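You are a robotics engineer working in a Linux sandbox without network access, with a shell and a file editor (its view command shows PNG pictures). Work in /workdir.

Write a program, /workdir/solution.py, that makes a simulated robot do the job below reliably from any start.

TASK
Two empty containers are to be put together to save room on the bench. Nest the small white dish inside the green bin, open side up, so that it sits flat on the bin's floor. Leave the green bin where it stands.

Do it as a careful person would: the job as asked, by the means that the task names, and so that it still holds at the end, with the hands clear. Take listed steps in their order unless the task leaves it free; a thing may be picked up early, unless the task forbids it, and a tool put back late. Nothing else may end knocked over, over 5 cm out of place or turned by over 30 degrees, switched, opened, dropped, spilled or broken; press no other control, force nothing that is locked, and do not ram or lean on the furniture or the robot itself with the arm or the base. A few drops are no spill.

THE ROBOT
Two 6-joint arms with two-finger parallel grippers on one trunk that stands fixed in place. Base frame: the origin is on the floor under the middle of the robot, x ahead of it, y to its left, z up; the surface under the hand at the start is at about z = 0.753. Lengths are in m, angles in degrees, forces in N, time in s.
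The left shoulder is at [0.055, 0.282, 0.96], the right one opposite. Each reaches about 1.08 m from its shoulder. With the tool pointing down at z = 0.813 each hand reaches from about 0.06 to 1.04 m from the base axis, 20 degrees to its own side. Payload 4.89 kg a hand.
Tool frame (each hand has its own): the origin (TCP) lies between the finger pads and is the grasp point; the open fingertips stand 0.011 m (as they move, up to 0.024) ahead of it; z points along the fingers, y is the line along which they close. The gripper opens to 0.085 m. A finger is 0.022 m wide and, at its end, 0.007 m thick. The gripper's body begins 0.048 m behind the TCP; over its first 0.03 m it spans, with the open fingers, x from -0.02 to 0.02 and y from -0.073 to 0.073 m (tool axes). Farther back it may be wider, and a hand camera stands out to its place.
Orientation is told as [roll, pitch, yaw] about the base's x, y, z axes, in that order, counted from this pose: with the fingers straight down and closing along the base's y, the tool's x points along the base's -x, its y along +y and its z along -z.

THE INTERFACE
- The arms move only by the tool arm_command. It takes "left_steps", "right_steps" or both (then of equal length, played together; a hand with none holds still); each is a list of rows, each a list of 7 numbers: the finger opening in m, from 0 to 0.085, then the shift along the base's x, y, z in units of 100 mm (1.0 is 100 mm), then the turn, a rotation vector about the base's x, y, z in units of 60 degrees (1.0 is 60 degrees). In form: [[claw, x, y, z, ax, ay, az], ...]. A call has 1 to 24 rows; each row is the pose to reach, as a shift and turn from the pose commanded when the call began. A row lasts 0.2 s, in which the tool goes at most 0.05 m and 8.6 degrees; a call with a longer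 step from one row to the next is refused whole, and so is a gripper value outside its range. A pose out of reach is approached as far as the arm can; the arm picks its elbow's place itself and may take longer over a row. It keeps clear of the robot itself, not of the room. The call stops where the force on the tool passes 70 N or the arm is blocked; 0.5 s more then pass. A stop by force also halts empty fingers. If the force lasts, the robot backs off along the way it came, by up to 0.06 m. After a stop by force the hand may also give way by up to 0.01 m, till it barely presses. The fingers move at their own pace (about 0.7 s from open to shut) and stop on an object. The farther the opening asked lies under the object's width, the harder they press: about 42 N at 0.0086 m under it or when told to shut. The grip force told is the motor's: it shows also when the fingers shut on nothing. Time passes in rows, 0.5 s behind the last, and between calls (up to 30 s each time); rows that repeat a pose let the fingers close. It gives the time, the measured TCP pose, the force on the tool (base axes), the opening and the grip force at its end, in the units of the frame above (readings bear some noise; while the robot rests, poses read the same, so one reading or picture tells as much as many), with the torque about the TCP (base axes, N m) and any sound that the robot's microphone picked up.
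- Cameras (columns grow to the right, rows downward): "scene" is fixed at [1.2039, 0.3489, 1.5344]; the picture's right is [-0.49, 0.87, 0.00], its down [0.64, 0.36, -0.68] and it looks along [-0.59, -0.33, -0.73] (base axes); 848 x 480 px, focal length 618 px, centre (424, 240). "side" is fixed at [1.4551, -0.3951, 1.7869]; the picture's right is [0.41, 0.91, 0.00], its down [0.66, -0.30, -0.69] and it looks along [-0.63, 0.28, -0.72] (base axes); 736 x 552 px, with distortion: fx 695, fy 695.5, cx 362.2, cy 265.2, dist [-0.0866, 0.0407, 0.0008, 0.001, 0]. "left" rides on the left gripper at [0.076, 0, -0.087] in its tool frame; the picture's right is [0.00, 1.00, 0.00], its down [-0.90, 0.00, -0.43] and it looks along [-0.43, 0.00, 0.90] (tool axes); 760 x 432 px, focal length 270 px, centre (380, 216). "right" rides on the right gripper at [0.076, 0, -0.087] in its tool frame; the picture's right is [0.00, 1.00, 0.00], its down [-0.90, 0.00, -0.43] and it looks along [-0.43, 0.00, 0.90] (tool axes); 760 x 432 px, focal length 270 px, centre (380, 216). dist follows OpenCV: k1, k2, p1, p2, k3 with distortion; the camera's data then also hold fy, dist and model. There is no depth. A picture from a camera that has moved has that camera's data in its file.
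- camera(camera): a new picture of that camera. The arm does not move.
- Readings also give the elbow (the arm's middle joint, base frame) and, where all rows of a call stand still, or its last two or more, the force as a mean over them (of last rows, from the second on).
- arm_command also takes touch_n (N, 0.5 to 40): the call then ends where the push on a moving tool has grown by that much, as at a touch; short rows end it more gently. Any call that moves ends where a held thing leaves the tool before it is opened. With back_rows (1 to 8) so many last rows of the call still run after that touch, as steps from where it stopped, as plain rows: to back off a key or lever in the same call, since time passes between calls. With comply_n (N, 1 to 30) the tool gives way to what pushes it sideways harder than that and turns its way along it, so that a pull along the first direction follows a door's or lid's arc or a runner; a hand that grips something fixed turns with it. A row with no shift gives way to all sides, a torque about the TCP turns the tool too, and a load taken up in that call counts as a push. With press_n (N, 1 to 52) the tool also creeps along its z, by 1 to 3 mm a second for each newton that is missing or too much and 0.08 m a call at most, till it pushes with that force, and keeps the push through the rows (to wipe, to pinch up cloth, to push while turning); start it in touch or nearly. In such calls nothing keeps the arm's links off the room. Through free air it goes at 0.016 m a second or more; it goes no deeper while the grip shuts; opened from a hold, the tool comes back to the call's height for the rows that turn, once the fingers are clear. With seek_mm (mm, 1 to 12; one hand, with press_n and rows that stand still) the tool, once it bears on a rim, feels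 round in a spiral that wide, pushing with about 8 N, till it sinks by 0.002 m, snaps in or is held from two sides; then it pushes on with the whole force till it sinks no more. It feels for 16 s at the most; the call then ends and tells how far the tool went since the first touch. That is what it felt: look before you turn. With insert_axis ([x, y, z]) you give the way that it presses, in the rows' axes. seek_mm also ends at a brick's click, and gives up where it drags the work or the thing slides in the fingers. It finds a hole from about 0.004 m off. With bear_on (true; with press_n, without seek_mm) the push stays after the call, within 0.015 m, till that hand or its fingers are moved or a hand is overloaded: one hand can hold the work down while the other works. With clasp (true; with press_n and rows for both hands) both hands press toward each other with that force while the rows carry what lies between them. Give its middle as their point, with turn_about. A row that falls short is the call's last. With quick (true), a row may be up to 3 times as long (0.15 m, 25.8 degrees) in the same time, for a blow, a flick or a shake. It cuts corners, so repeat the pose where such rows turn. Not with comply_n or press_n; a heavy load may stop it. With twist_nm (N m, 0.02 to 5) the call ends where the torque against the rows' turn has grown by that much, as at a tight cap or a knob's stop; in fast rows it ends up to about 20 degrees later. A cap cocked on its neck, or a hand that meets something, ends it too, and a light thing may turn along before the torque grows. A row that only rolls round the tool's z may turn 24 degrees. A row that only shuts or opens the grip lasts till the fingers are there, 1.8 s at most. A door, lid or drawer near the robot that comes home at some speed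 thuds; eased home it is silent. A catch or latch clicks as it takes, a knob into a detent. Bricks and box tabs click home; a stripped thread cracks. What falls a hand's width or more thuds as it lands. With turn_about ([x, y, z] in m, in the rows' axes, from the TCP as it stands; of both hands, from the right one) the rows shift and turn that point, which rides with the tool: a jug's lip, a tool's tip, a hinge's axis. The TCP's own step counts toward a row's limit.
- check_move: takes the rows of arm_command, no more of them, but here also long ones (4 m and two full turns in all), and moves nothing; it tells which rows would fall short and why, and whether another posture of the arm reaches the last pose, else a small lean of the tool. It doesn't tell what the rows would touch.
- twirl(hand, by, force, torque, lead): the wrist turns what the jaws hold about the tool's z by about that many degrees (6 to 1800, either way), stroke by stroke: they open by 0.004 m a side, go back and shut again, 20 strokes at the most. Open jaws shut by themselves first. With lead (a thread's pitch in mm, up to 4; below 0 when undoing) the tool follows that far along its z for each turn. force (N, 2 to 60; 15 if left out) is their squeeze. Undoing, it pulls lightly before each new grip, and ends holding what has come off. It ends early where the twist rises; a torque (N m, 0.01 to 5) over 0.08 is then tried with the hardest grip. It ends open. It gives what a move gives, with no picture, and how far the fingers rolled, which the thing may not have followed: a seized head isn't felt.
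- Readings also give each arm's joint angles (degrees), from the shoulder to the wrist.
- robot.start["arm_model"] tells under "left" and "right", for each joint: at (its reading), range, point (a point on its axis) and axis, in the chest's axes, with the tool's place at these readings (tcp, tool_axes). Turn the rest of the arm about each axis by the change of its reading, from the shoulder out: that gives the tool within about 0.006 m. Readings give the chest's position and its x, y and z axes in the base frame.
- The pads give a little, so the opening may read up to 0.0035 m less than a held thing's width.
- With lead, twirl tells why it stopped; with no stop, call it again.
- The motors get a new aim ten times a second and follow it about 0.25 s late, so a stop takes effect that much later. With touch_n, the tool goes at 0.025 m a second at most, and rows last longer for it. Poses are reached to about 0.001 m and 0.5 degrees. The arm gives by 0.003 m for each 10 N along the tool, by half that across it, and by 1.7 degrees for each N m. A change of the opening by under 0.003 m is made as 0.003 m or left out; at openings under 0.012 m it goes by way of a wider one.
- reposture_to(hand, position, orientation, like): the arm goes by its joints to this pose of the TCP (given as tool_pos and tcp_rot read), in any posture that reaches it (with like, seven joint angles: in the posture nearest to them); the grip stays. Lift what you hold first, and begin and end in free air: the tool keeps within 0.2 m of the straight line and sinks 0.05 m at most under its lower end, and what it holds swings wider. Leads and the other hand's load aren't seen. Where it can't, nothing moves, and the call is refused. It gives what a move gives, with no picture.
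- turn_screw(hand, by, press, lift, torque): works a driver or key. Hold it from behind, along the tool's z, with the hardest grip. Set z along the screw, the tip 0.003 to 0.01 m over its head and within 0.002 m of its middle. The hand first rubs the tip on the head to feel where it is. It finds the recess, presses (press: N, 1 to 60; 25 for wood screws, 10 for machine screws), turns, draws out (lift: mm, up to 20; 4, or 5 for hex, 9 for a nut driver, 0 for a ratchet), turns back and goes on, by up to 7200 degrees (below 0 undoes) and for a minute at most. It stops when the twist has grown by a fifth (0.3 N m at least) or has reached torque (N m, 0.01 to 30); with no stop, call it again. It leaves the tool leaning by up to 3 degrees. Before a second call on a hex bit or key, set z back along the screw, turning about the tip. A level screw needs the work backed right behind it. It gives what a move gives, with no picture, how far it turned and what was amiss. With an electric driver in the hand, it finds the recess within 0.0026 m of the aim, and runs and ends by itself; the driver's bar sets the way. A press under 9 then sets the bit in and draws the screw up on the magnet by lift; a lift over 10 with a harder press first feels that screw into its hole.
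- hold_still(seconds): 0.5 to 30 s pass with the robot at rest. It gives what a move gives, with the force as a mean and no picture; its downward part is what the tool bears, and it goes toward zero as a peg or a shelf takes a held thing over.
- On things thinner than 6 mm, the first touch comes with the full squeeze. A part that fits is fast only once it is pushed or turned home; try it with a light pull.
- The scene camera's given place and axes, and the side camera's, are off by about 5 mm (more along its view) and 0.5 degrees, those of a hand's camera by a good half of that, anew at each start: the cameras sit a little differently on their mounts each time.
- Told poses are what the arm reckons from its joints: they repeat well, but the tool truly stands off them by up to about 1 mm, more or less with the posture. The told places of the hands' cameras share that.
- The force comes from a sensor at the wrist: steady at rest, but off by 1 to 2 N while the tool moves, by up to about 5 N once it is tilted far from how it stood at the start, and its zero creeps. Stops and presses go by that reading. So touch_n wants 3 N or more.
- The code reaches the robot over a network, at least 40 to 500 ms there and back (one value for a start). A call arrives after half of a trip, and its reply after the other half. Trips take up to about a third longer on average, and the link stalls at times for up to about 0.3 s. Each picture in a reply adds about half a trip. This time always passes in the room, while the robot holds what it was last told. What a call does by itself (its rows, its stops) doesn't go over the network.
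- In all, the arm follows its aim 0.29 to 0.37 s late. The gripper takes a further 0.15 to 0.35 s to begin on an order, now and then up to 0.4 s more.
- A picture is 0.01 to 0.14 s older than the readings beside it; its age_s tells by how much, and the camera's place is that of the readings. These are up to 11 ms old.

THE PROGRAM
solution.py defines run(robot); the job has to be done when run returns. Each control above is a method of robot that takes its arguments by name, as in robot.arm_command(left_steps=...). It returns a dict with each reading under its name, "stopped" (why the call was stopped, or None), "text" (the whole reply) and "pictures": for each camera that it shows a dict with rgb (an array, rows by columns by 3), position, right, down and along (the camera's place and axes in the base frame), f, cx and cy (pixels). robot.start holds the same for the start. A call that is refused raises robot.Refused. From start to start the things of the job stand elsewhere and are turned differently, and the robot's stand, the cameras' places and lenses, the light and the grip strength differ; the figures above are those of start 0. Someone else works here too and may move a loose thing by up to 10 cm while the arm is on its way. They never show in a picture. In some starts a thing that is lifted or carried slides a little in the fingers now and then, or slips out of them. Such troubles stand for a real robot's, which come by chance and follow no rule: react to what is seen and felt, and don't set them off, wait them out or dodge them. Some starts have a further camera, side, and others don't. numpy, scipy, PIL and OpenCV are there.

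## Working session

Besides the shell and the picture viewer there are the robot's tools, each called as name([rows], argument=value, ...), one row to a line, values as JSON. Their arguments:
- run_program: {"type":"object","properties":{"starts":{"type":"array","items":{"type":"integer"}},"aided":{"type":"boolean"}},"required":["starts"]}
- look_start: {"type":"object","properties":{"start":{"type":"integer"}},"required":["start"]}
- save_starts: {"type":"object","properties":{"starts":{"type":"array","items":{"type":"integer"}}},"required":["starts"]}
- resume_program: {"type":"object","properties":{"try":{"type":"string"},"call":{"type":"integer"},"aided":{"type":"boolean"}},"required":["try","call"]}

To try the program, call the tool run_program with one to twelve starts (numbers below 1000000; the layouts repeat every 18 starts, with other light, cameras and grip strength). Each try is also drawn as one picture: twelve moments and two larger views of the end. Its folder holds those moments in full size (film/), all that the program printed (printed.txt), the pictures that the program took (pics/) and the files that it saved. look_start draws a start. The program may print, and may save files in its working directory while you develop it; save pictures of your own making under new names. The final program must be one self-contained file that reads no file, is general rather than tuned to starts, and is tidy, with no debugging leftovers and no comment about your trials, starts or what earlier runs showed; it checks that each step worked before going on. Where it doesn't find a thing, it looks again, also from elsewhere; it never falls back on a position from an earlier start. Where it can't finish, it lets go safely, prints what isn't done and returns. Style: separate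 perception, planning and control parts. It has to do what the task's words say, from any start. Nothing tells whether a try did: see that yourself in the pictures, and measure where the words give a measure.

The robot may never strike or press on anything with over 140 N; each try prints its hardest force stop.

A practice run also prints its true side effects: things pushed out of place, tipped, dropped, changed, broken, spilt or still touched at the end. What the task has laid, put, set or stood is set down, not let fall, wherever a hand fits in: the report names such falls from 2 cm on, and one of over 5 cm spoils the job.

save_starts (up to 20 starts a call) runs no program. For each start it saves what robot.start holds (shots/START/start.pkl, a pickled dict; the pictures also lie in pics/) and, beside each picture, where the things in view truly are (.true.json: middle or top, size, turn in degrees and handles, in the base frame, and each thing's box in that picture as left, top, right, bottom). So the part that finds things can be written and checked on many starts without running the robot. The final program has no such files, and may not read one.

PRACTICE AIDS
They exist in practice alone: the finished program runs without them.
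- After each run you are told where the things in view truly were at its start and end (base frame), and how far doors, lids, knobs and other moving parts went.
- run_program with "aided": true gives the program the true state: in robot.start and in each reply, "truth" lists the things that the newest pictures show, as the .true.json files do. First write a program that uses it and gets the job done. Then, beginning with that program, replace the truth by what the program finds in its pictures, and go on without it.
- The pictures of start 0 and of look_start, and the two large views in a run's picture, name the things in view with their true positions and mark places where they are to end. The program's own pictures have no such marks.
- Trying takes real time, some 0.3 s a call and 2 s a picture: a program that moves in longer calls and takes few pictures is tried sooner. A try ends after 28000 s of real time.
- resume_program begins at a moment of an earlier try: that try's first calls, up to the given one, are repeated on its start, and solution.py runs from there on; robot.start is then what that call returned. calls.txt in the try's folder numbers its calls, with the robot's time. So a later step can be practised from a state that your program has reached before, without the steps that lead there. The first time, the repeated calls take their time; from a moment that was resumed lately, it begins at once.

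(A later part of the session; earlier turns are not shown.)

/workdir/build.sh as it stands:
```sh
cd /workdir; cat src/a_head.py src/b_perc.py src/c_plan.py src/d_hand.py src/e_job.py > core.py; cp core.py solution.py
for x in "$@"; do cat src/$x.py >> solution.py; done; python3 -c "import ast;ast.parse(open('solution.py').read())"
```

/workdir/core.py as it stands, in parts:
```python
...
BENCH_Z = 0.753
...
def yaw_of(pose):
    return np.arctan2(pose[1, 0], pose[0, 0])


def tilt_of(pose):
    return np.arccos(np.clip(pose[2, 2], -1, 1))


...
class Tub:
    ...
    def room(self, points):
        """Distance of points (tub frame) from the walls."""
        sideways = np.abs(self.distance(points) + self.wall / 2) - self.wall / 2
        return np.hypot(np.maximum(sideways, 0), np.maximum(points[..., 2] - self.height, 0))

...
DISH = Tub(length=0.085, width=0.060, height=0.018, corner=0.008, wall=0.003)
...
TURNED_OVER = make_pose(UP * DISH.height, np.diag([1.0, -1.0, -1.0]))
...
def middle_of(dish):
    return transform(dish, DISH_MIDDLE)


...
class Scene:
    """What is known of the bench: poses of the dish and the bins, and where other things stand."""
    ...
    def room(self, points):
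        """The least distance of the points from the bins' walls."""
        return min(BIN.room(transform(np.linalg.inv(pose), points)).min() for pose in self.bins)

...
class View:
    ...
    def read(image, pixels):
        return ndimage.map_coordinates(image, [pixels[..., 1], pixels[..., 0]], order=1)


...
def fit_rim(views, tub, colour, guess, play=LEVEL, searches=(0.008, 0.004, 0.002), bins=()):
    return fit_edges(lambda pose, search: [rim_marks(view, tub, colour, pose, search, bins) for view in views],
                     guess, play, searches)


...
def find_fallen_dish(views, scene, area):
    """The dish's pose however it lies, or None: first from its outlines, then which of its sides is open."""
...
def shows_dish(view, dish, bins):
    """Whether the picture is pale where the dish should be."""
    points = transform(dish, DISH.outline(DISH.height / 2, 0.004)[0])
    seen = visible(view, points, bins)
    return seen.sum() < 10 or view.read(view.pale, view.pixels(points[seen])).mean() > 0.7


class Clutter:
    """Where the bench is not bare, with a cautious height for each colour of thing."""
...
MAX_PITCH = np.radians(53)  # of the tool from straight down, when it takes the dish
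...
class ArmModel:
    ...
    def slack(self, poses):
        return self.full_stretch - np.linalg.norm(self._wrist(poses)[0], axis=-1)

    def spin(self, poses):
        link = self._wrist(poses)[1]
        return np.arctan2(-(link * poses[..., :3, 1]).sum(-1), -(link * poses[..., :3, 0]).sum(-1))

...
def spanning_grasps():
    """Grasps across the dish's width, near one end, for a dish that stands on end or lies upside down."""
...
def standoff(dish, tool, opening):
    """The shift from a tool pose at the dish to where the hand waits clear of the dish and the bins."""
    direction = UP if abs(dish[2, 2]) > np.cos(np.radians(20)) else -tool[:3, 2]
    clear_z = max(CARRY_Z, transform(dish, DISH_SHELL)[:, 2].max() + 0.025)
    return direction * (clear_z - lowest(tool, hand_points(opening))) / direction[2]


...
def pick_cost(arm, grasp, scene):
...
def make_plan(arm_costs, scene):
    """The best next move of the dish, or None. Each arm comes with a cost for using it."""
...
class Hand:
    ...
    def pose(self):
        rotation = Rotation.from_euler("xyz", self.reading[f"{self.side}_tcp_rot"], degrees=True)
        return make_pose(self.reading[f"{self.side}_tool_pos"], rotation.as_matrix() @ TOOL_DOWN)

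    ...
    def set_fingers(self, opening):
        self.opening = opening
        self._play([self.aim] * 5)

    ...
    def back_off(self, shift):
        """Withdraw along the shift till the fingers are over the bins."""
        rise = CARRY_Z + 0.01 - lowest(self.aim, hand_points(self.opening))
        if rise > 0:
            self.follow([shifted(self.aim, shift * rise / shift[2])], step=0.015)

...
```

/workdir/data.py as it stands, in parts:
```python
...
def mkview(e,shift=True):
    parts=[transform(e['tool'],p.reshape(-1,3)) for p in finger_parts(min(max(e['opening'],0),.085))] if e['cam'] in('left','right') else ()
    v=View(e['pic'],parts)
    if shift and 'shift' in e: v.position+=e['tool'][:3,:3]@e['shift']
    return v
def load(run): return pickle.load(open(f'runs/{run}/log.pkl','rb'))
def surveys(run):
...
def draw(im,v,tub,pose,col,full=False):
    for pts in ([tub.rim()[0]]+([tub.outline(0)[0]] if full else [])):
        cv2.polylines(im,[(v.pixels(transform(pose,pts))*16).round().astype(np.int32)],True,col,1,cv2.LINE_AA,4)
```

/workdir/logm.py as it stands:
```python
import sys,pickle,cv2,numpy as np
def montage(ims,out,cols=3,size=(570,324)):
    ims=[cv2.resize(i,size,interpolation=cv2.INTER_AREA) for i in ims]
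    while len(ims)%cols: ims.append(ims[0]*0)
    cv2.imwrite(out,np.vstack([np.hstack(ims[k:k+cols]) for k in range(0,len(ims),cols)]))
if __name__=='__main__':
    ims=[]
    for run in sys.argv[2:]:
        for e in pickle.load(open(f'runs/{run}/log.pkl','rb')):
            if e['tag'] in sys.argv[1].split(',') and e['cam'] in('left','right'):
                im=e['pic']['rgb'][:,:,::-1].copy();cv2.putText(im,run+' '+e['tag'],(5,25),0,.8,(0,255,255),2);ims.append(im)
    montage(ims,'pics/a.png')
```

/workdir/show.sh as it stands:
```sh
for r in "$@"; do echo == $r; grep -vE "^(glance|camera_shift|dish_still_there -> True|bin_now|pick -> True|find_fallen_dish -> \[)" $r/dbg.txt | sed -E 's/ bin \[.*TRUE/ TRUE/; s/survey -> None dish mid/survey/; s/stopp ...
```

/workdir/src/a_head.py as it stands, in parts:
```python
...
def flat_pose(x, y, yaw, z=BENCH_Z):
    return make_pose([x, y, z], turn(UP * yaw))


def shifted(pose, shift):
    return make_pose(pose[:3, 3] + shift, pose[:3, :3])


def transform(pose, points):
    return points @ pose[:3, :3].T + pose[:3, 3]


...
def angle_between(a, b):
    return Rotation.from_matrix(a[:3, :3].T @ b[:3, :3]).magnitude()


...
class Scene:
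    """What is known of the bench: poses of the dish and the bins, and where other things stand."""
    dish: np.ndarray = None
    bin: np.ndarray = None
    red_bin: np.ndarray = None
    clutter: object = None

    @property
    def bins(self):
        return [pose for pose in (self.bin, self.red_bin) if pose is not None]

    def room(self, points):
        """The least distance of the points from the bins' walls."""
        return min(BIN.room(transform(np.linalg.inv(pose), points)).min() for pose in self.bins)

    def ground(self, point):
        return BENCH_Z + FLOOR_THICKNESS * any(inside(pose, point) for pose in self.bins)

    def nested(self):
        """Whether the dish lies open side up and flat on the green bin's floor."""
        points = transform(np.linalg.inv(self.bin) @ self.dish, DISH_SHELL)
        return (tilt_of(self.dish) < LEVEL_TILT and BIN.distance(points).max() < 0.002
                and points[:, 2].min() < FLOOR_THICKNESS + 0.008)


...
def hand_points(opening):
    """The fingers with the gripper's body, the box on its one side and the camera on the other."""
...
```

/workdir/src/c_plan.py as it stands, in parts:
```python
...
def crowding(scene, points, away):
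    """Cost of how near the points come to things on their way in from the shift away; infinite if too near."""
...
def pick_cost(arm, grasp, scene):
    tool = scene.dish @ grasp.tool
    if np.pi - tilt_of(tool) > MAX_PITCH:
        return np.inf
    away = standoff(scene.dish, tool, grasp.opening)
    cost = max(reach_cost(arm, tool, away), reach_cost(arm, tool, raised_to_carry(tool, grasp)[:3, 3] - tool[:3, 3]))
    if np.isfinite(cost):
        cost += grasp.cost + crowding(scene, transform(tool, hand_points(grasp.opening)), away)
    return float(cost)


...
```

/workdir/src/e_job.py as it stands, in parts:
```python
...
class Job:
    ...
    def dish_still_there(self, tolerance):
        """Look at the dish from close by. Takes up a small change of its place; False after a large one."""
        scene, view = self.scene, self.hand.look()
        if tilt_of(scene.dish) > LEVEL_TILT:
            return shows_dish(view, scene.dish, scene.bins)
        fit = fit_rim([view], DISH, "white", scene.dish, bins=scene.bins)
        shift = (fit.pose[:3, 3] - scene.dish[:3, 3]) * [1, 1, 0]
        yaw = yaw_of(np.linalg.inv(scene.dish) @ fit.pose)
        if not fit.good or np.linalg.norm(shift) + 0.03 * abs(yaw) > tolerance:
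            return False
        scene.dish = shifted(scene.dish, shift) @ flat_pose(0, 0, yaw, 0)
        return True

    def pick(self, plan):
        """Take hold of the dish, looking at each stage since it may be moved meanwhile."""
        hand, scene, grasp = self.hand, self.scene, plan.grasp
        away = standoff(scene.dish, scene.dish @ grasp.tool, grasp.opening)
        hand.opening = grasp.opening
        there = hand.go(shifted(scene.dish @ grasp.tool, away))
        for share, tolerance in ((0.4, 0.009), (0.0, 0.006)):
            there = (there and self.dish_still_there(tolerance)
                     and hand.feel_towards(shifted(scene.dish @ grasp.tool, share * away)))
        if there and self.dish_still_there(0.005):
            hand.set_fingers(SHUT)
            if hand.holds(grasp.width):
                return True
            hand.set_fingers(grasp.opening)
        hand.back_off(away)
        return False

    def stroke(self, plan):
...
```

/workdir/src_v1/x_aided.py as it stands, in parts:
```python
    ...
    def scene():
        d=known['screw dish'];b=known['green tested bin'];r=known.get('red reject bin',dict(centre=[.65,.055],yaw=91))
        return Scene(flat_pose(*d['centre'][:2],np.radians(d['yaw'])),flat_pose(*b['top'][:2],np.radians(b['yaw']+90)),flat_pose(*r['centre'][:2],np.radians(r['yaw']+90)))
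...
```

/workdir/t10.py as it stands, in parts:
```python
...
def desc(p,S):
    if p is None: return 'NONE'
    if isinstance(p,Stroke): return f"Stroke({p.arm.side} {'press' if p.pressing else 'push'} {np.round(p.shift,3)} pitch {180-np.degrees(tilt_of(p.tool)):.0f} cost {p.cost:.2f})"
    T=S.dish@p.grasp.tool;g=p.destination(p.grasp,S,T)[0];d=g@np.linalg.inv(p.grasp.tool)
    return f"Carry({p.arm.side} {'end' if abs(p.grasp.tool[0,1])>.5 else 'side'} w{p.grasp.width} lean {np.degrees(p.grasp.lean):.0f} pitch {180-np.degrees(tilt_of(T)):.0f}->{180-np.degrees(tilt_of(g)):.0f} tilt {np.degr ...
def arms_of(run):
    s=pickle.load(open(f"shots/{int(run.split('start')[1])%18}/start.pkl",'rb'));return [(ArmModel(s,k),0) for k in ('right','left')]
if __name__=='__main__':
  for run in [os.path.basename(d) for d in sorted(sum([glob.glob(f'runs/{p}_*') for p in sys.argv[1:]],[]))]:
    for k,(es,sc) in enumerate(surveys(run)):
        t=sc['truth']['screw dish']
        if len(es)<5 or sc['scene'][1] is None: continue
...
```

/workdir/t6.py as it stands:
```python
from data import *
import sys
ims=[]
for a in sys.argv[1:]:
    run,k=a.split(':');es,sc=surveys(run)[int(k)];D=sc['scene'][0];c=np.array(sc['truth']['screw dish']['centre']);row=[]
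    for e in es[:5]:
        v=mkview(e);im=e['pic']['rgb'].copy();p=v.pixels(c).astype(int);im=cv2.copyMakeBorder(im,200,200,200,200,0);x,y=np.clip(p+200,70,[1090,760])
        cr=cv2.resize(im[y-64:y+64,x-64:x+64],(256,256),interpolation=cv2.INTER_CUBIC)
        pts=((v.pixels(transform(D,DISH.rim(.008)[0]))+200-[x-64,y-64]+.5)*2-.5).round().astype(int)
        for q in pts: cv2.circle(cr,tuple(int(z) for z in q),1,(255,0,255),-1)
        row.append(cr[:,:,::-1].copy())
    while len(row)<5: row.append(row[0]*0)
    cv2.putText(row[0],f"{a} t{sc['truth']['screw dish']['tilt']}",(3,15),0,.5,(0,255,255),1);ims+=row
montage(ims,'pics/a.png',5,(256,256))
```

```bash
cd /workdir && sh show.sh runs/012_start28 | head -90
```

```text
== runs/012_start28
make_plan -> Carry(left side w 0.003 lean 36 cost 2.57 to bin)  (1.7s)
survey [0.9709 0.0793 0.762 ] [yaw 90 tilt 0] TRUE [0.971, 0.078, 0.762] yaw -90.0 tilt 0 (7.6s)
make_plan -> Carry(left side w 0.003 lean 36 cost 2.58 to bin)  (1.3s)
   stop left 46.2 [0.943  0.0701 0.8578] aim [0.9427 0.0704 0.8577] gap 0.0 [-0.2, -0.2, -0.5]  the held thing left the tool
survey [0.9708 0.0792 0.762 ] [yaw 90 tilt 0] TRUE [0.971, 0.078, 0.762] yaw -90.0 tilt 0 (5.4s)
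make_plan -> Carry(left side w 0.003 lean 36 cost 2.59 to bin)  (1.1s)
dish_still_there -> False [yaw 90 tilt 0] (0.1s)
pick -> False  (0.2s)
survey [0.8849 0.1162 0.762 ] [yaw 89 tilt 0] TRUE [0.885, 0.115, 0.762] yaw -91.0 tilt 0 (5.4s)
make_plan -> Carry(left end w 0.003 lean 20 cost 1.06 to bin)  (1.4s)
dish_still_there -> False [yaw 90 tilt 0] (0.1s)
pick -> False  (0.3s)
survey [0.8846 0.1159 0.762 ] [yaw 89 tilt 0] TRUE [0.885, 0.115, 0.762] yaw -91.0 tilt 0 (5.3s)
make_plan -> Carry(left end w 0.003 lean 20 cost 1.06 to bin)  (1.3s)
dish_still_there -> False [yaw 89 tilt 0] (0.1s)
pick -> False  (0.3s)
survey [0.8847 0.116  0.762 ] [yaw 89 tilt 0] TRUE [0.885, 0.115, 0.762] yaw -91.0 tilt 0 (5.2s)
make_plan -> Carry(left end w 0.003 lean 20 cost 1.06 to bin)  (1.5s)
dish_still_there -> False [yaw 89 tilt 0] (0.1s)
pick -> False  (0.3s)
survey [0.8848 0.1159 0.762 ] [yaw 89 tilt 0] TRUE [0.885, 0.115, 0.762] yaw -91.0 tilt 0 (4.9s)
make_plan -> Carry(left end w 0.003 lean 20 cost 1.06 to bin)  (1.2s)
dish_still_there -> False [yaw 89 tilt 0] (0.1s)
pick -> False  (0.2s)
survey [0.8847 0.1159 0.762 ] [yaw 89 tilt 0] TRUE [0.885, 0.115, 0.762] yaw -91.0 tilt 0 (4.6s)
make_plan -> Carry(left end w 0.003 lean 20 cost 1.06 to bin)  (1.1s)
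dish_still_there -> False [yaw 89 tilt 0] (0.1s)
pick -> False  (0.3s)
survey [0.8845 0.1159 0.762 ] [yaw 89 tilt 0] TRUE [0.885, 0.115, 0.762] yaw -91.0 tilt 0 (5.0s)
make_plan -> Carry(left end w 0.003 lean 20 cost 1.06 to bin)  (1.3s)
dish_still_there -> False [yaw 89 tilt 0] (0.1s)
pick -> False  (0.3s)
survey [0.8849 0.116  0.762 ] [yaw 89 tilt 0] TRUE [0.885, 0.115, 0.762] yaw -91.0 tilt 0 (5.3s)
make_plan -> Carry(left end w 0.003 lean 20 cost 1.06 to bin)  (1.1s)
dish_still_there -> False [yaw 89 tilt 0] (0.1s)
pick -> False  (0.3s)
survey [0.8845 0.1157 0.762 ] [yaw 89 tilt 0] TRUE [0.885, 0.115, 0.762] yaw -91.0 tilt 0 (5.4s)
make_plan -> Carry(left end w 0.003 lean 20 cost 1.06 to bin)  (1.2s)
dish_still_there -> False [yaw 89 tilt 0] (0.1s)
pick -> False  (0.3s)
survey [0.8848 0.1161 0.762 ] [yaw 89 tilt 0] TRUE [0.885, 0.115, 0.762] yaw -91.0 tilt 0 (5.5s)
make_plan -> Carry(left end w 0.003 lean 20 cost 1.06 to bin)  (1.2s)
dish_still_there -> False [yaw 89 tilt 0] (0.1s)
pick -> False  (0.3s)
survey [0.8848 0.116  0.762 ] [yaw 89 tilt 0] TRUE [0.885, 0.115, 0.762] yaw -91.0 tilt 0 (5.0s)
make_plan -> Carry(left end w 0.003 lean 20 cost 1.06 to bin)  (1.1s)
dish_still_there -> False [yaw 89 tilt 0] (0.1s)
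pick -> False  (0.2s)
survey [0.8847 0.1158 0.762 ] [yaw 89 tilt 0] TRUE [0.885, 0.115, 0.762] yaw -91.0 tilt 0 (5.0s)
make_plan -> Carry(left end w 0.003 lean 20 cost 1.06 to bin)  (1.4s)
dish_still_there -> False [yaw 89 tilt 0] (0.1s)
pick -> False  (0.4s)
survey [0.8845 0.1159 0.762 ] [yaw 89 tilt 0] TRUE [0.885, 0.115, 0.762] yaw -91.0 tilt 0 (5.9s)
make_plan -> Carry(left end w 0.003 lean 20 cost 1.06 to bin)  (1.3s)
dish_still_there -> False [yaw 89 tilt 0] (0.1s)
pick -> False  (0.3s)
survey [0.8843 0.1158 0.762 ] [yaw 89 tilt 0] TRUE [0.885, 0.115, 0.762] yaw -91.0 tilt 0 (5.5s)
make_plan -> Carry(left end w 0.003 lean 20 cost 1.06 to bin)  (1.2s)
dish_still_there -> False [yaw 89 tilt 0] (0.1s)
pick -> False  (0.4s)
survey [0.8847 0.1158 0.762 ] [yaw 89 tilt 0] TRUE [0.885, 0.115, 0.762] yaw -91.0 tilt 0 (6.1s)
make_plan -> Carry(left end w 0.003 lean 20 cost 1.06 to bin)  (1.2s)
dish_still_there -> False [yaw 89 tilt 0] (0.1s)
pick -> False  (0.4s)
survey [0.8847 0.1159 0.762 ] [yaw 89 tilt 0] TRUE [0.885, 0.115, 0.762] yaw -91.0 tilt 0 (5.9s)
make_plan -> Carry(left end w 0.003 lean 20 cost 1.06 to bin)  (1.2s)
dish_still_there -> False [yaw 89 tilt 0] (0.1s)
pick -> False  (0.4s)
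survey [0.8846 0.1159 0.762 ] [yaw 89 tilt 0] TRUE [0.885, 0.115, 0.762] yaw -91.0 tilt 0 (5.0s)
make_plan -> Carry(left end w 0.003 lean 20 cost 1.06 to bin)  (1.2s)
dish_still_there -> False [yaw 89 tilt 0] (0.1s)
pick -> False  (0.3s)
survey [0.8847 0.116  0.762 ] [yaw 89 tilt 0] TRUE [0.885, 0.115, 0.762] yaw -91.0 tilt 0 (5.1s)
make_plan -> Carry(left end w 0.003 lean 20 cost 1.06 to bin)  (1.3s)
dish_still_there -> False [yaw 89 tilt 0] (0.1s)
pick -> False  (0.3s)
survey [0.8847 0.116  0.762 ] [yaw 89 tilt 0] TRUE [0.885, 0.115, 0.762] yaw -91.0 tilt 0 (6.7s)
make_plan -> Carry(left end w 0.003 lean 20 cost 1.06 to bin)  (1.8s)
dish_still_there -> False [yaw 89 tilt 0] (0.1s)
pick -> False  (0.3s)
survey [0.885  0.1162 0.762 ] [yaw 89 tilt 0] TRUE [0.885, 0.115, 0.762] yaw -91.0 tilt 0 (6.4s)
make_plan -> Carry(left end w 0.003 lean 20 cost 1.06 to bin)  (1.5s)
dish_still_there -> False [yaw 89 tilt 0] (0.1s)
pick -> False  (0.4s)
survey [0.8844 0.1158 0.762 ] [yaw 89 tilt 0] TRUE [0.885, 0.115, 0.762] yaw -91.0 tilt 0 (5.0s)
make_plan -> Carry(left end w 0.003 lean 20 cost 1.06 to bin)  (1.2s)
dish_still_there -> False [yaw 89 tilt 0] (0.1s)
pick -> False  (0.3s)
survey [0.8848 0.1161 0.762 ] [yaw 89 tilt 0] TRUE [0.885, 0.115, 0.762] yaw -91.0 tilt 0 (5.0s)
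```

View /workdir/runs/012_start28/film.png

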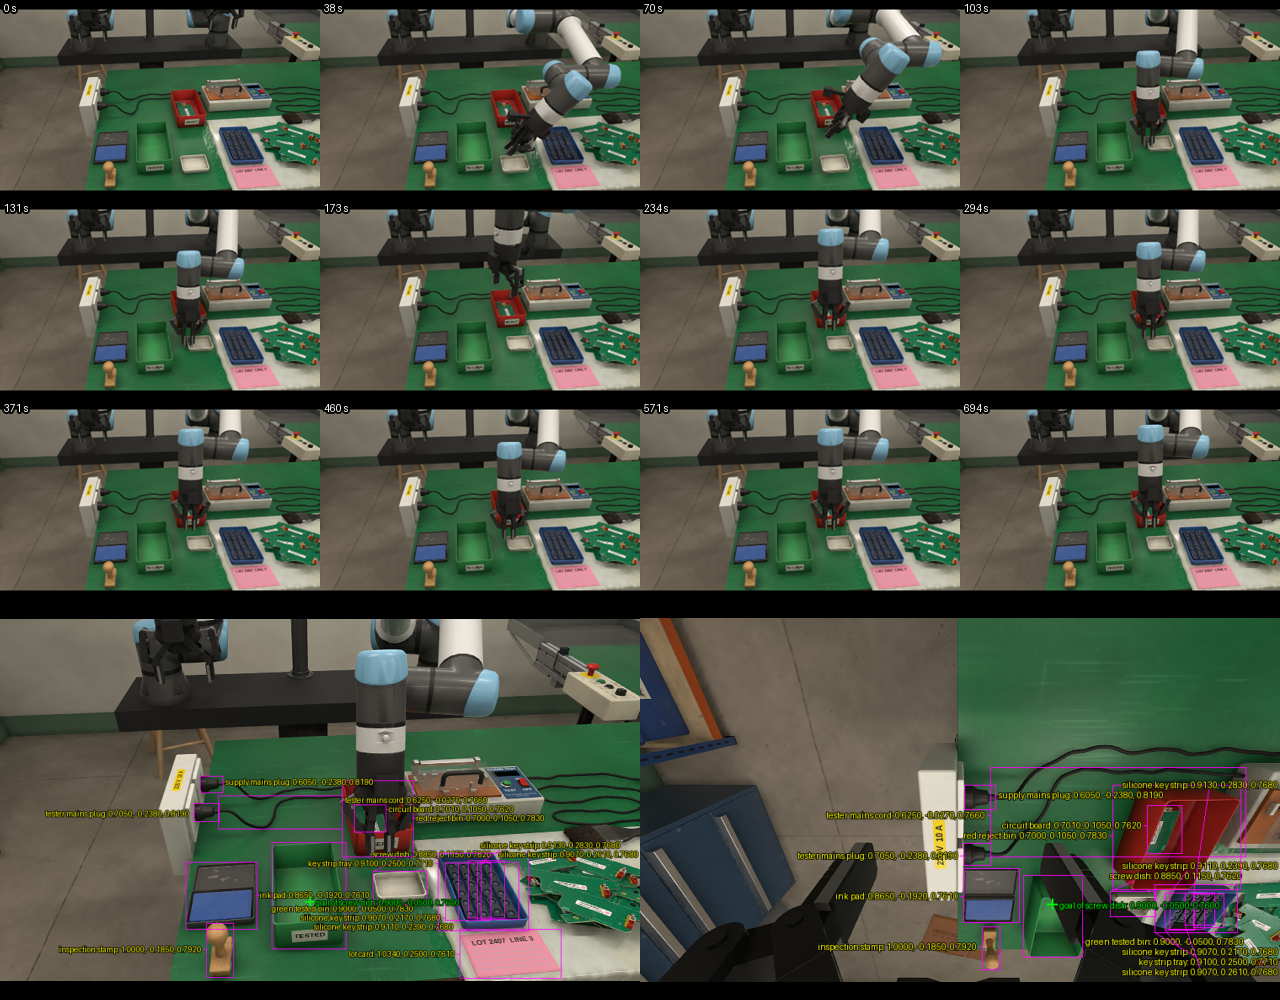

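```bash
cd /workdir && cat > t11.py <<'E'
from data import *
import sys
L=load(sys.argv[1]);ims=[];sc=None
for e in L:
    if e['kind']=='scene': sc=e
    elif e['tag']=='dish_still_there':
        v=mkview(e);S=Scene(*sc['scene']);f=fit_rim([v],DISH,'white',S.dish,bins=S.bins)
        print(round(f.seen,2),round(f.found,2),np.round((f.pose[:3,3]-S.dish[:3,3])*1000,1),np.round(e['tool'][:3,3],3))
        if len(ims)<int(sys.argv[3]) :
            im=e['pic']['rgb'].copy();draw(im,v,DISH,f.pose,(255,0,255));im[v.free<.5]//=2;im[v.free<.5,2]+=60;ims.append(im[:,:,::-1].copy())
montage(ims[int(sys.argv[2]):],'pics/a.png',2,(760,432))
E
python3 t11.py 012_start28 2 8 | head -12
```

```text
0.58 0.96 [ 0.  -0.4  0.1] [0.943 0.071 0.853]
0.64 1.0 [ 0.3 -0.6  0.3] [0.943 0.071 0.812]
0.63 1.0 [ 0.2 -0.5 -0.1] [0.943 0.07  0.784]
0.58 0.98 [0.6 0.1 0.1] [0.942 0.071 0.853]
0.0 0.0 [0. 0. 0.] [0.943 0.071 0.812]
1.0 0.96 [-0.5 -1.5  0.7] [0.878 0.076 0.854]
0.9 0.75 [-0.4 -1.2  0.8] [0.878 0.074 0.812]
0.67 0.48 [-1.3 -1.   1. ] [0.878 0.074 0.784]
1.0 0.97 [-0.2 -0.6  0.6] [0.878 0.076 0.854]
0.9 0.72 [-0.1 -0.6  0.6] [0.878 0.075 0.812]
0.68 0.51 [-1.3 -0.6  1. ] [0.878 0.075 0.784]
1.0 0.98 [-0.2 -0.6  0.9] [0.878 0.075 0.854]
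```

View /workdir/pics/a.png

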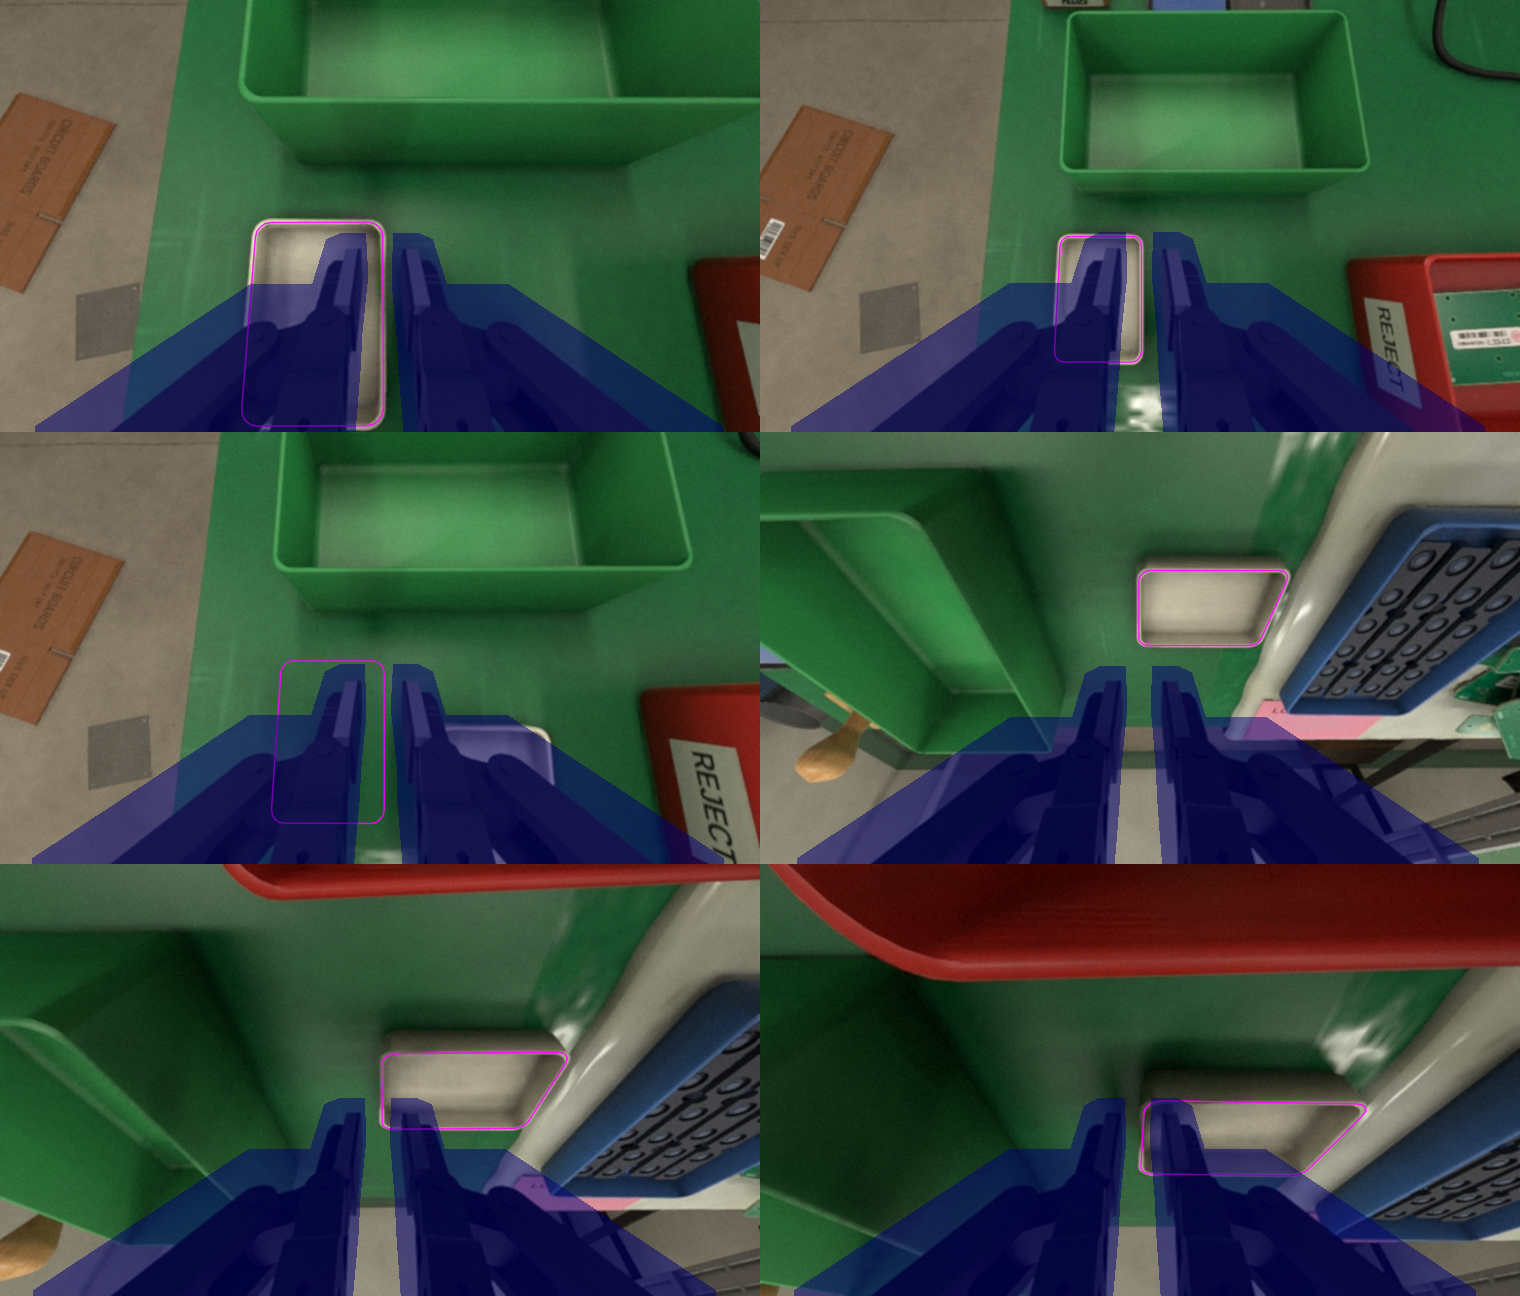

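```bash
cd /workdir && python3 - <<'E'
import re
def sub(f,a,b):
    s=open(f).read();assert s.count(a)==1,(f,a,s.count(a));open(f,'w').write(s.replace(a,b))
sub('src/e_job.py','''        if not fit.good or np.linalg.norm(shift) + 0.03 * abs(yaw) > tolerance:
            return False
        scene.dish = shifted(scene.dish, shift) @ flat_pose(0, 0, yaw, 0)
        return True
''','''        if fit.found < 0.3 or np.linalg.norm(shift) + 0.03 * abs(yaw) > tolerance:
            return False
        if fit.good:
            scene.dish = shifted(scene.dish, shift) @ flat_pose(0, 0, yaw, 0)
        return fit.good or shows_dish(view, scene.dish, scene.bins)
''')
sub('src/e_job.py','''            hand.set_fingers(grasp.opening)
        hand.back_off(away)
''','''            hand.set_fingers(grasp.opening)
        scene.failed += (scene.dish @ grasp.tool,)
        hand.back_off(away)
''')
sub('src/a_head.py','''    clutter: object = None
''','''    clutter: object = None
    failed: tuple = ()      # tool poses at which taking the dish came to nothing
''')
sub('src/c_plan.py','''        cost += grasp.cost + crowding(scene, transform(tool, hand_points(grasp.opening)), away)
''','''        cost += grasp.cost + crowding(scene, transform(tool, hand_points(grasp.opening)), away)
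        cost += 0.6 * sum(np.linalg.norm((tool - other)[:3, 3]) < 0.02 and angle_between(tool, other) < 0.35 for other in scene.failed)
''')
E
sh build.sh z_debug && python3 t10.py 008 009
```

```text
008_start1 1 t 90 89 [0. 1.] [1. 1. 1.] Carry(left end w0.003 lean 36 pitch 53->36 tilt 0 [ 0.88 -0.02] cost 1.55) 0.8s
008_start5 6 t 50 51 [0.  0.8] [ 1.  2. -1.] Carry(left side w0.003 lean 0 pitch 51->0 tilt 0 bin cost 1.23) 1.5s
008_start6 1 t 21 22 [ 0.1 -0.4] [-0.  1.  4.] Carry(right side w0.003 lean 12 pitch 11->12 tilt 0 bin cost 1.45) 1.6s
008_start7 7 t 0 2 [ 0. -0.] [-0.  1.  1.] Carry(right end w0.003 lean 12 pitch 14->12 tilt 0 bin cost 0.86) 1.4s
009_start0 6 t 44 49 [-0.1  0.7] [ 0. -1.  2.] Carry(left end w0.003 lean 6 pitch 43->6 tilt 0 bin cost 0.51) 0.6s
009_start11 2 t 63 65 [-0.   0.9] [ 0. -0.  1.] Carry(left end w0.003 lean 12 pitch 53->12 tilt 0 bin cost 0.62) 0.4s
009_start14 4 t 90 90 [-0.1  1. ] [2. 1. 0.] Carry(left end w0.003 lean 44 pitch 46->36 tilt 8 bin cost 3.55) 1.2s
009_start17 1 t 58 59 [-0.   0.9] [0. 3. 0.] Carry(left end w0.003 lean 12 pitch 47->12 tilt 0 bin cost 0.64) 0.5s
009_start2 10 t 58 58 [0.1 0.8] [ 1. -0.  0.] Carry(left end w0.003 lean 6 pitch 52->6 tilt 0 [ 0.86 -0.01] cost 0.39) 1.1s
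009_start3 2 t 180 170 [-0.1 -0.1] [ 1. -1.  2.] NONE 0.9s
009_start4 4 t 59 60 [0.1 0.9] [-1.  1.  1.] Carry(left end w0.003 lean 12 pitch 48->12 tilt 0 bin cost 0.28) 0.3s
009_start5 6 t 90 89 [0.3 0.9] [0. 1. 0.] Carry(left end w0.003 lean 44 pitch 45->28 tilt 16 bin cost 3.89) 1.4s
009_start6 1 t 65 64 [0.2 0.9] [0. 1. 1.] Carry(left end w0.003 lean 28 pitch 36->28 tilt 0 bin cost 2.40) 0.8s
009_start7 2 t 90 90 [-0.1  1. ] [0. 1. 0.] Carry(left end w0.003 lean 44 pitch 46->36 tilt 8 bin cost 3.84) 0.9s
009_start8 4 t 63 63 [0.  0.9] [ 0.  0. -1.] Carry(left side w0.003 lean 12 pitch 51->12 tilt 0 [0.83 0.04] cost 0.94) 1.3s
009_start9 2 t 63 63 [0.2 0.9] [ 0.  1. -2.] NONE 0.4s
```

```bash
cd /workdir && python3 t6.py 008_start1:1 009_start3:2 009_start9:2 009_start7:2 009_start14:4
```

```text
(no output)
```

View /workdir/pics/a.png

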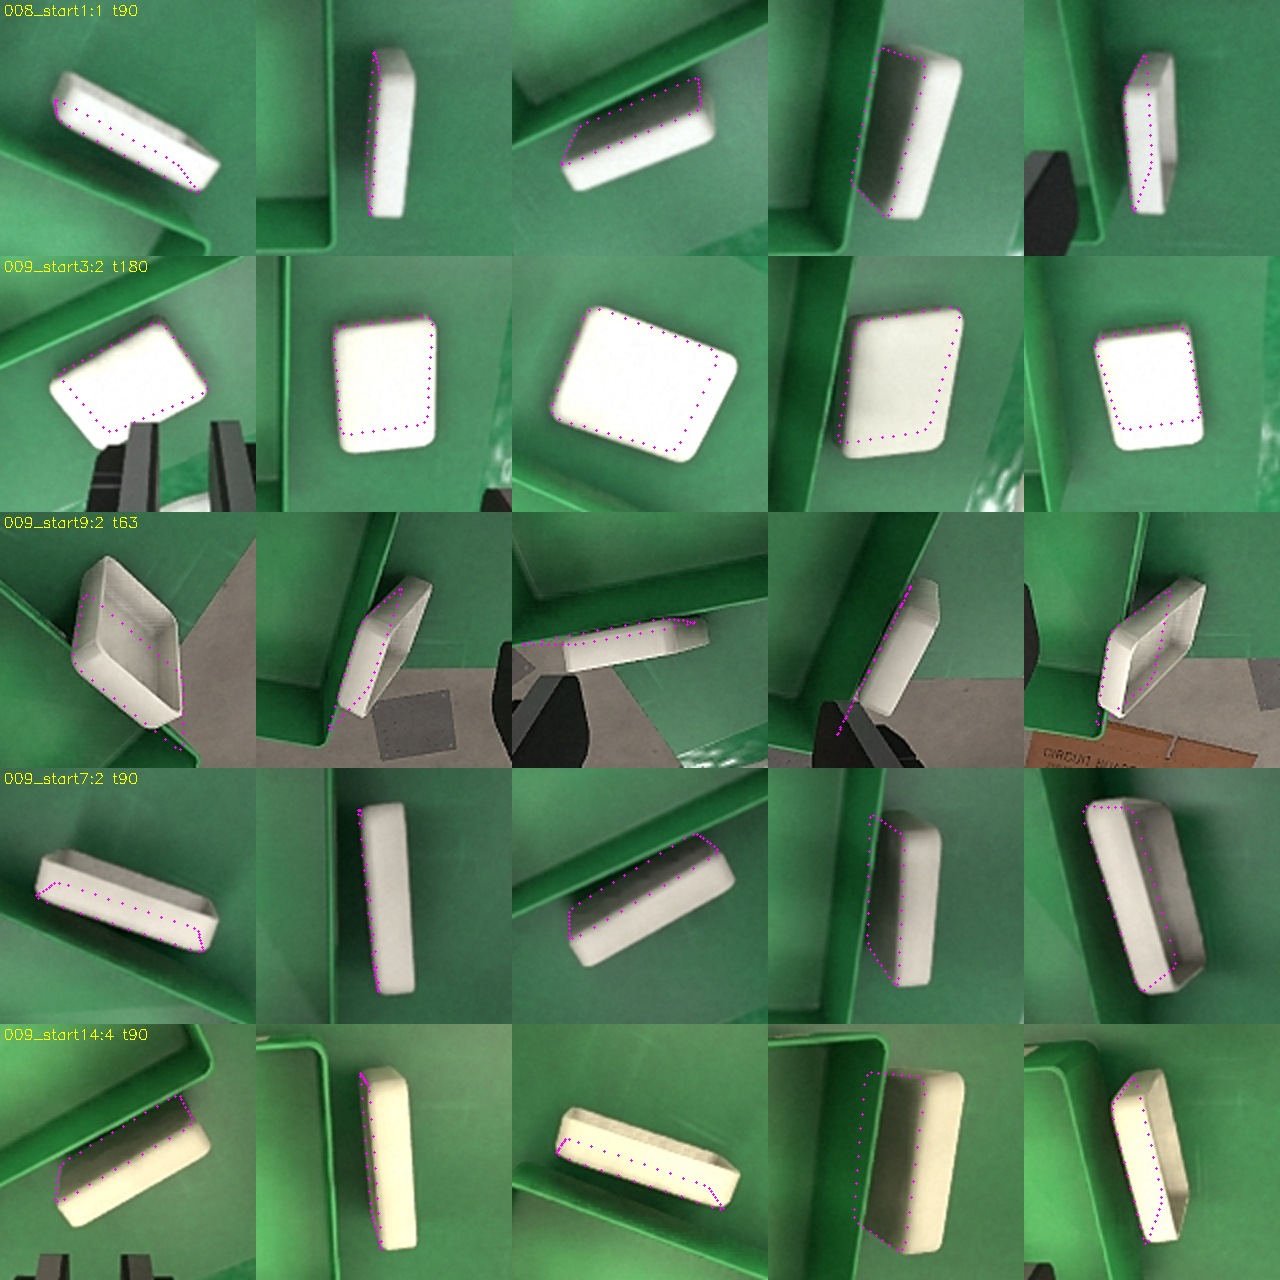

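```bash
cd /workdir && cat > t12.py <<'E'
from t10 import *
import core
def state(run,k):
    es,sc=surveys(run)[k];t=sc['truth']['screw dish'];S=Scene(*sc['scene']);vs=[mkview(e) for e in es];area=((S.bin[:2,3]+t['centre'][:2])/2,.36)
    S.dish=find_fallen_dish(vs,S,area);S.clutter=Clutter(vs,S,area);return S,vs,t
if __name__=='__main__':
    f0=core.fit_outline
    def f(*a):
        r=f0(*a);print('  fit',round(r.seen,2),round(r.found,2),round(np.degrees(tilt_of(r.pose))),np.round(middle_of(r.pose),4));return r
    core.fit_outline=f
    S,vs,t=state('009_start3',2);print(t)
    S.dish=flat_pose(*middle_of(S.dish)[:2],yaw_of(S.dish))@TURNED_OVER
    print(np.round(np.linalg.inv(S.bin)@S.dish,3))
    arms=arms_of('009_start3')
    for arm,_ in arms:
        for g in spanning_grasps():
            T=S.dish@g.tool;p=np.pi-tilt_of(T)
            if p>MAX_PITCH: continue
            aw=standoff(S.dish,T,g.opening);P=transform(T,hand_points(g.opening))
            print(arm.side,round(np.degrees(g.lean)),'pitch',round(np.degrees(p)),'slack',round(arm.slack(T),3),round(arm.slack(shifted(T,aw)),3),'spin',round(np.degrees(arm.spin(T))),'room',round(S.room(P),4),'z',round(P[:,2].min()-BENCH_Z,4),pick_cost(arm,g,S))
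    print(desc(make_plan(arms,S),S))
E
python3 t12.py
```

```text
  fit 1.0 0.78 165 [0.9118 0.0149 0.7664]
  fit 1.0 0.8 168 [0.9122 0.0151 0.7666]
  fit 1.0 0.83 10 [0.9126 0.015  0.7644]
  fit 1.0 0.7 180 [0.9122 0.0147 0.7619]
{'name': 'screw dish', 'centre': [0.912, 0.016, 0.762], 'size': [0.085, 0.06, 0.018], 'yaw': -173.0, 'tilt': 180, 'foot_top_z': [0.753, 0.771]}
[[-0.995 -0.104  0.     0.013]
 [-0.104  0.995  0.     0.115]
 [ 0.     0.    -1.     0.018]
 [ 0.     0.     0.     1.   ]]
right 135 pitch 45 slack 0.117 0.121 spin -11 room 0.0 z 0.0067 inf
right 135 pitch 45 slack 0.117 0.121 spin 169 room 0.0 z 0.0067 inf
right 135 pitch 45 slack -0.245 -0.251 spin -7 room 0.0 z 0.0067 inf
right 135 pitch 45 slack -0.245 -0.251 spin 173 room 0.0 z 0.0067 inf
right 157 pitch 23 slack 0.071 0.068 spin -13 room 0.0 z 0.0078 inf
right 157 pitch 23 slack 0.071 0.068 spin 167 room 0.0 z 0.0078 inf
right 157 pitch 23 slack -0.152 -0.16 spin -10 room 0.0 z 0.0078 inf
right 157 pitch 23 slack -0.152 -0.16 spin 170 room 0.0 z 0.0078 inf
right 180 pitch 0 slack -0.012 -0.019 spin -13 room 0.0 z 0.0082 inf
right 180 pitch 0 slack -0.012 -0.019 spin 167 room 0.0 z 0.0082 inf
right 180 pitch 0 slack -0.053 -0.06 spin -12 room 0.0 z 0.0082 inf
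right 180 pitch 0 slack -0.053 -0.06 spin 168 room 0.0 z 0.0082 inf
left 135 pitch 45 slack 0.113 0.118 spin 22 room 0.0 z 0.0067 inf
left 135 pitch 45 slack 0.113 0.118 spin -158 room 0.0 z 0.0067 inf
left 135 pitch 45 slack -0.217 -0.223 spin 14 room 0.0 z 0.0067 inf
left 135 pitch 45 slack -0.217 -0.223 spin -166 room 0.0 z 0.0067 inf
left 157 pitch 23 slack 0.074 0.071 spin 25 room 0.0 z 0.0078 inf
left 157 pitch 23 slack 0.074 0.071 spin -155 room 0.0 z 0.0078 inf
left 157 pitch 23 slack -0.13 -0.137 spin 19 room 0.0 z 0.0078 inf
left 157 pitch 23 slack -0.13 -0.137 spin -161 room 0.0 z 0.0078 inf
left 180 pitch 0 slack -0.001 -0.008 spin 24 room 0.0 z 0.0082 inf
left 180 pitch 0 slack -0.001 -0.008 spin -156 room 0.0 z 0.0082 inf
left 180 pitch 0 slack -0.038 -0.045 spin 23 room 0.0 z 0.0082 inf
left 180 pitch 0 slack -0.038 -0.045 spin -157 room 0.0 z 0.0082 inf
NONE
```

```bash
cd /workdir && for r in runs/00[5-9]_* runs/012_*; do grep -B2 "left the tool" $r/dbg.txt 2>/dev/null | grep -v "^--" | awk -v r=$r '/FIXTURE DROP/{f=1} /left the tool/{ if(!f) print r, $0; f=0}' | cut -c1-120; done | grep -v "^$" | head -70
```

```text
runs/005_start4 lift2 t 24.5 tcp [0.9371 0.0051 0.8488] gap 0.0 21.5 F [1.3, -0.4, 1.1] stopped in row 5 (left hand): th
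runs/005_start5 over t 33.9 tcp [ 0.7858 -0.0333  0.8621] gap 0.0 25.6 F [-0.7, -0.1, -0.2] stopped in row 10 (left hand
runs/005_start7 over t 32.4 tcp [ 0.8181 -0.0433  0.863 ] gap 0.0 24.2 F [-0.3, 0.0, -0.5] stopped in row 9 (left hand):
runs/005_start9 over t 22.2 tcp [ 0.9061 -0.0803  0.8633] gap 0.0 25.5 F [0.1, 0.5, 0.3] stopped in row 8 (right hand): 
runs/006_start0    stop left 39.6 [0.8845 0.0455 0.8499] aim [0.8846 0.0452 0.8569] gap 0.0 [0.0, -0.4, 0.0] stopped in 
runs/006_start0    stop left 71.9 [0.8833 0.0434 0.8566] aim [0.8833 0.0436 0.8569] gap 0.0 [-0.1, 0.4, 0.7] stopped in 
runs/006_start0    stop left 104.0 [0.8721 0.0376 0.85  ] aim [0.8722 0.0377 0.8569] gap 0.0 [-0.2, 0.0, 0.4] stopped in
runs/007_start0 42.8 [0.8844 0.0454 0.8145] 0.0 34.4 [-0.1, 0.1, 0.2] [-0.03, -0.02, 0.01] stopped in row 2 (left hand):
runs/008_start5    stop left 118.8 [0.7971 0.1324 0.8451] aim [0.7974 0.1324 0.8558] gap 0.0 [-0.2, 0.4, -0.1] stopped i
runs/008_start7    stop left 156.0 [0.7888 0.0839 0.8548] aim [0.7891 0.0839 0.8558] gap 0.0 [-0.7, 0.3, -0.5] stopped i
runs/009_start0    stop left 36.7 [0.8846 0.0451 0.8568] aim [0.8848 0.045  0.8569] gap 0.0 [-0.1, 0.1, 0.5] stopped in 
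runs/009_start0    stop left 90.0 [0.8552 0.0705 0.8581] aim [0.8552 0.0704 0.858 ] gap 0.0 [-0.7, 0.3, 0.6] stopped in 
runs/009_start3    stop right 41.6 [0.8777 0.0596 0.858 ] aim [0.8773 0.0599 0.8576] gap 0.0 [0.0, 0.0, 0.2] stopped in 
runs/009_start4    stop left 67.2 [0.8956 0.0545 0.8562] aim [0.8952 0.0544 0.8569] gap 0.0 [0.3, 0.0, -0.1] stopped in 
runs/009_start5    stop left 40.4 [0.7388 0.1241 0.857 ] aim [0.7394 0.1236 0.8569] gap 0.0 [0.3, 0.0, -0.9] stopped in 
runs/009_start5    stop left 110.5 [0.7377 0.1221 0.8575] aim [0.7381 0.1221 0.858 ] gap 0.0 [1.1, 0.9, 0.3] stopped in 
runs/009_start5    stop left 176.5 [0.791  0.056  0.8578] aim [0.7913 0.0561 0.858 ] gap 0.0 [0.7, -0.3, -0.9] stopped i
runs/012_start28    stop left 46.2 [0.943  0.0701 0.8578] aim [0.9427 0.0704 0.8577] gap 0.0 [-0.2, -0.2, -0.5] stopped 
```

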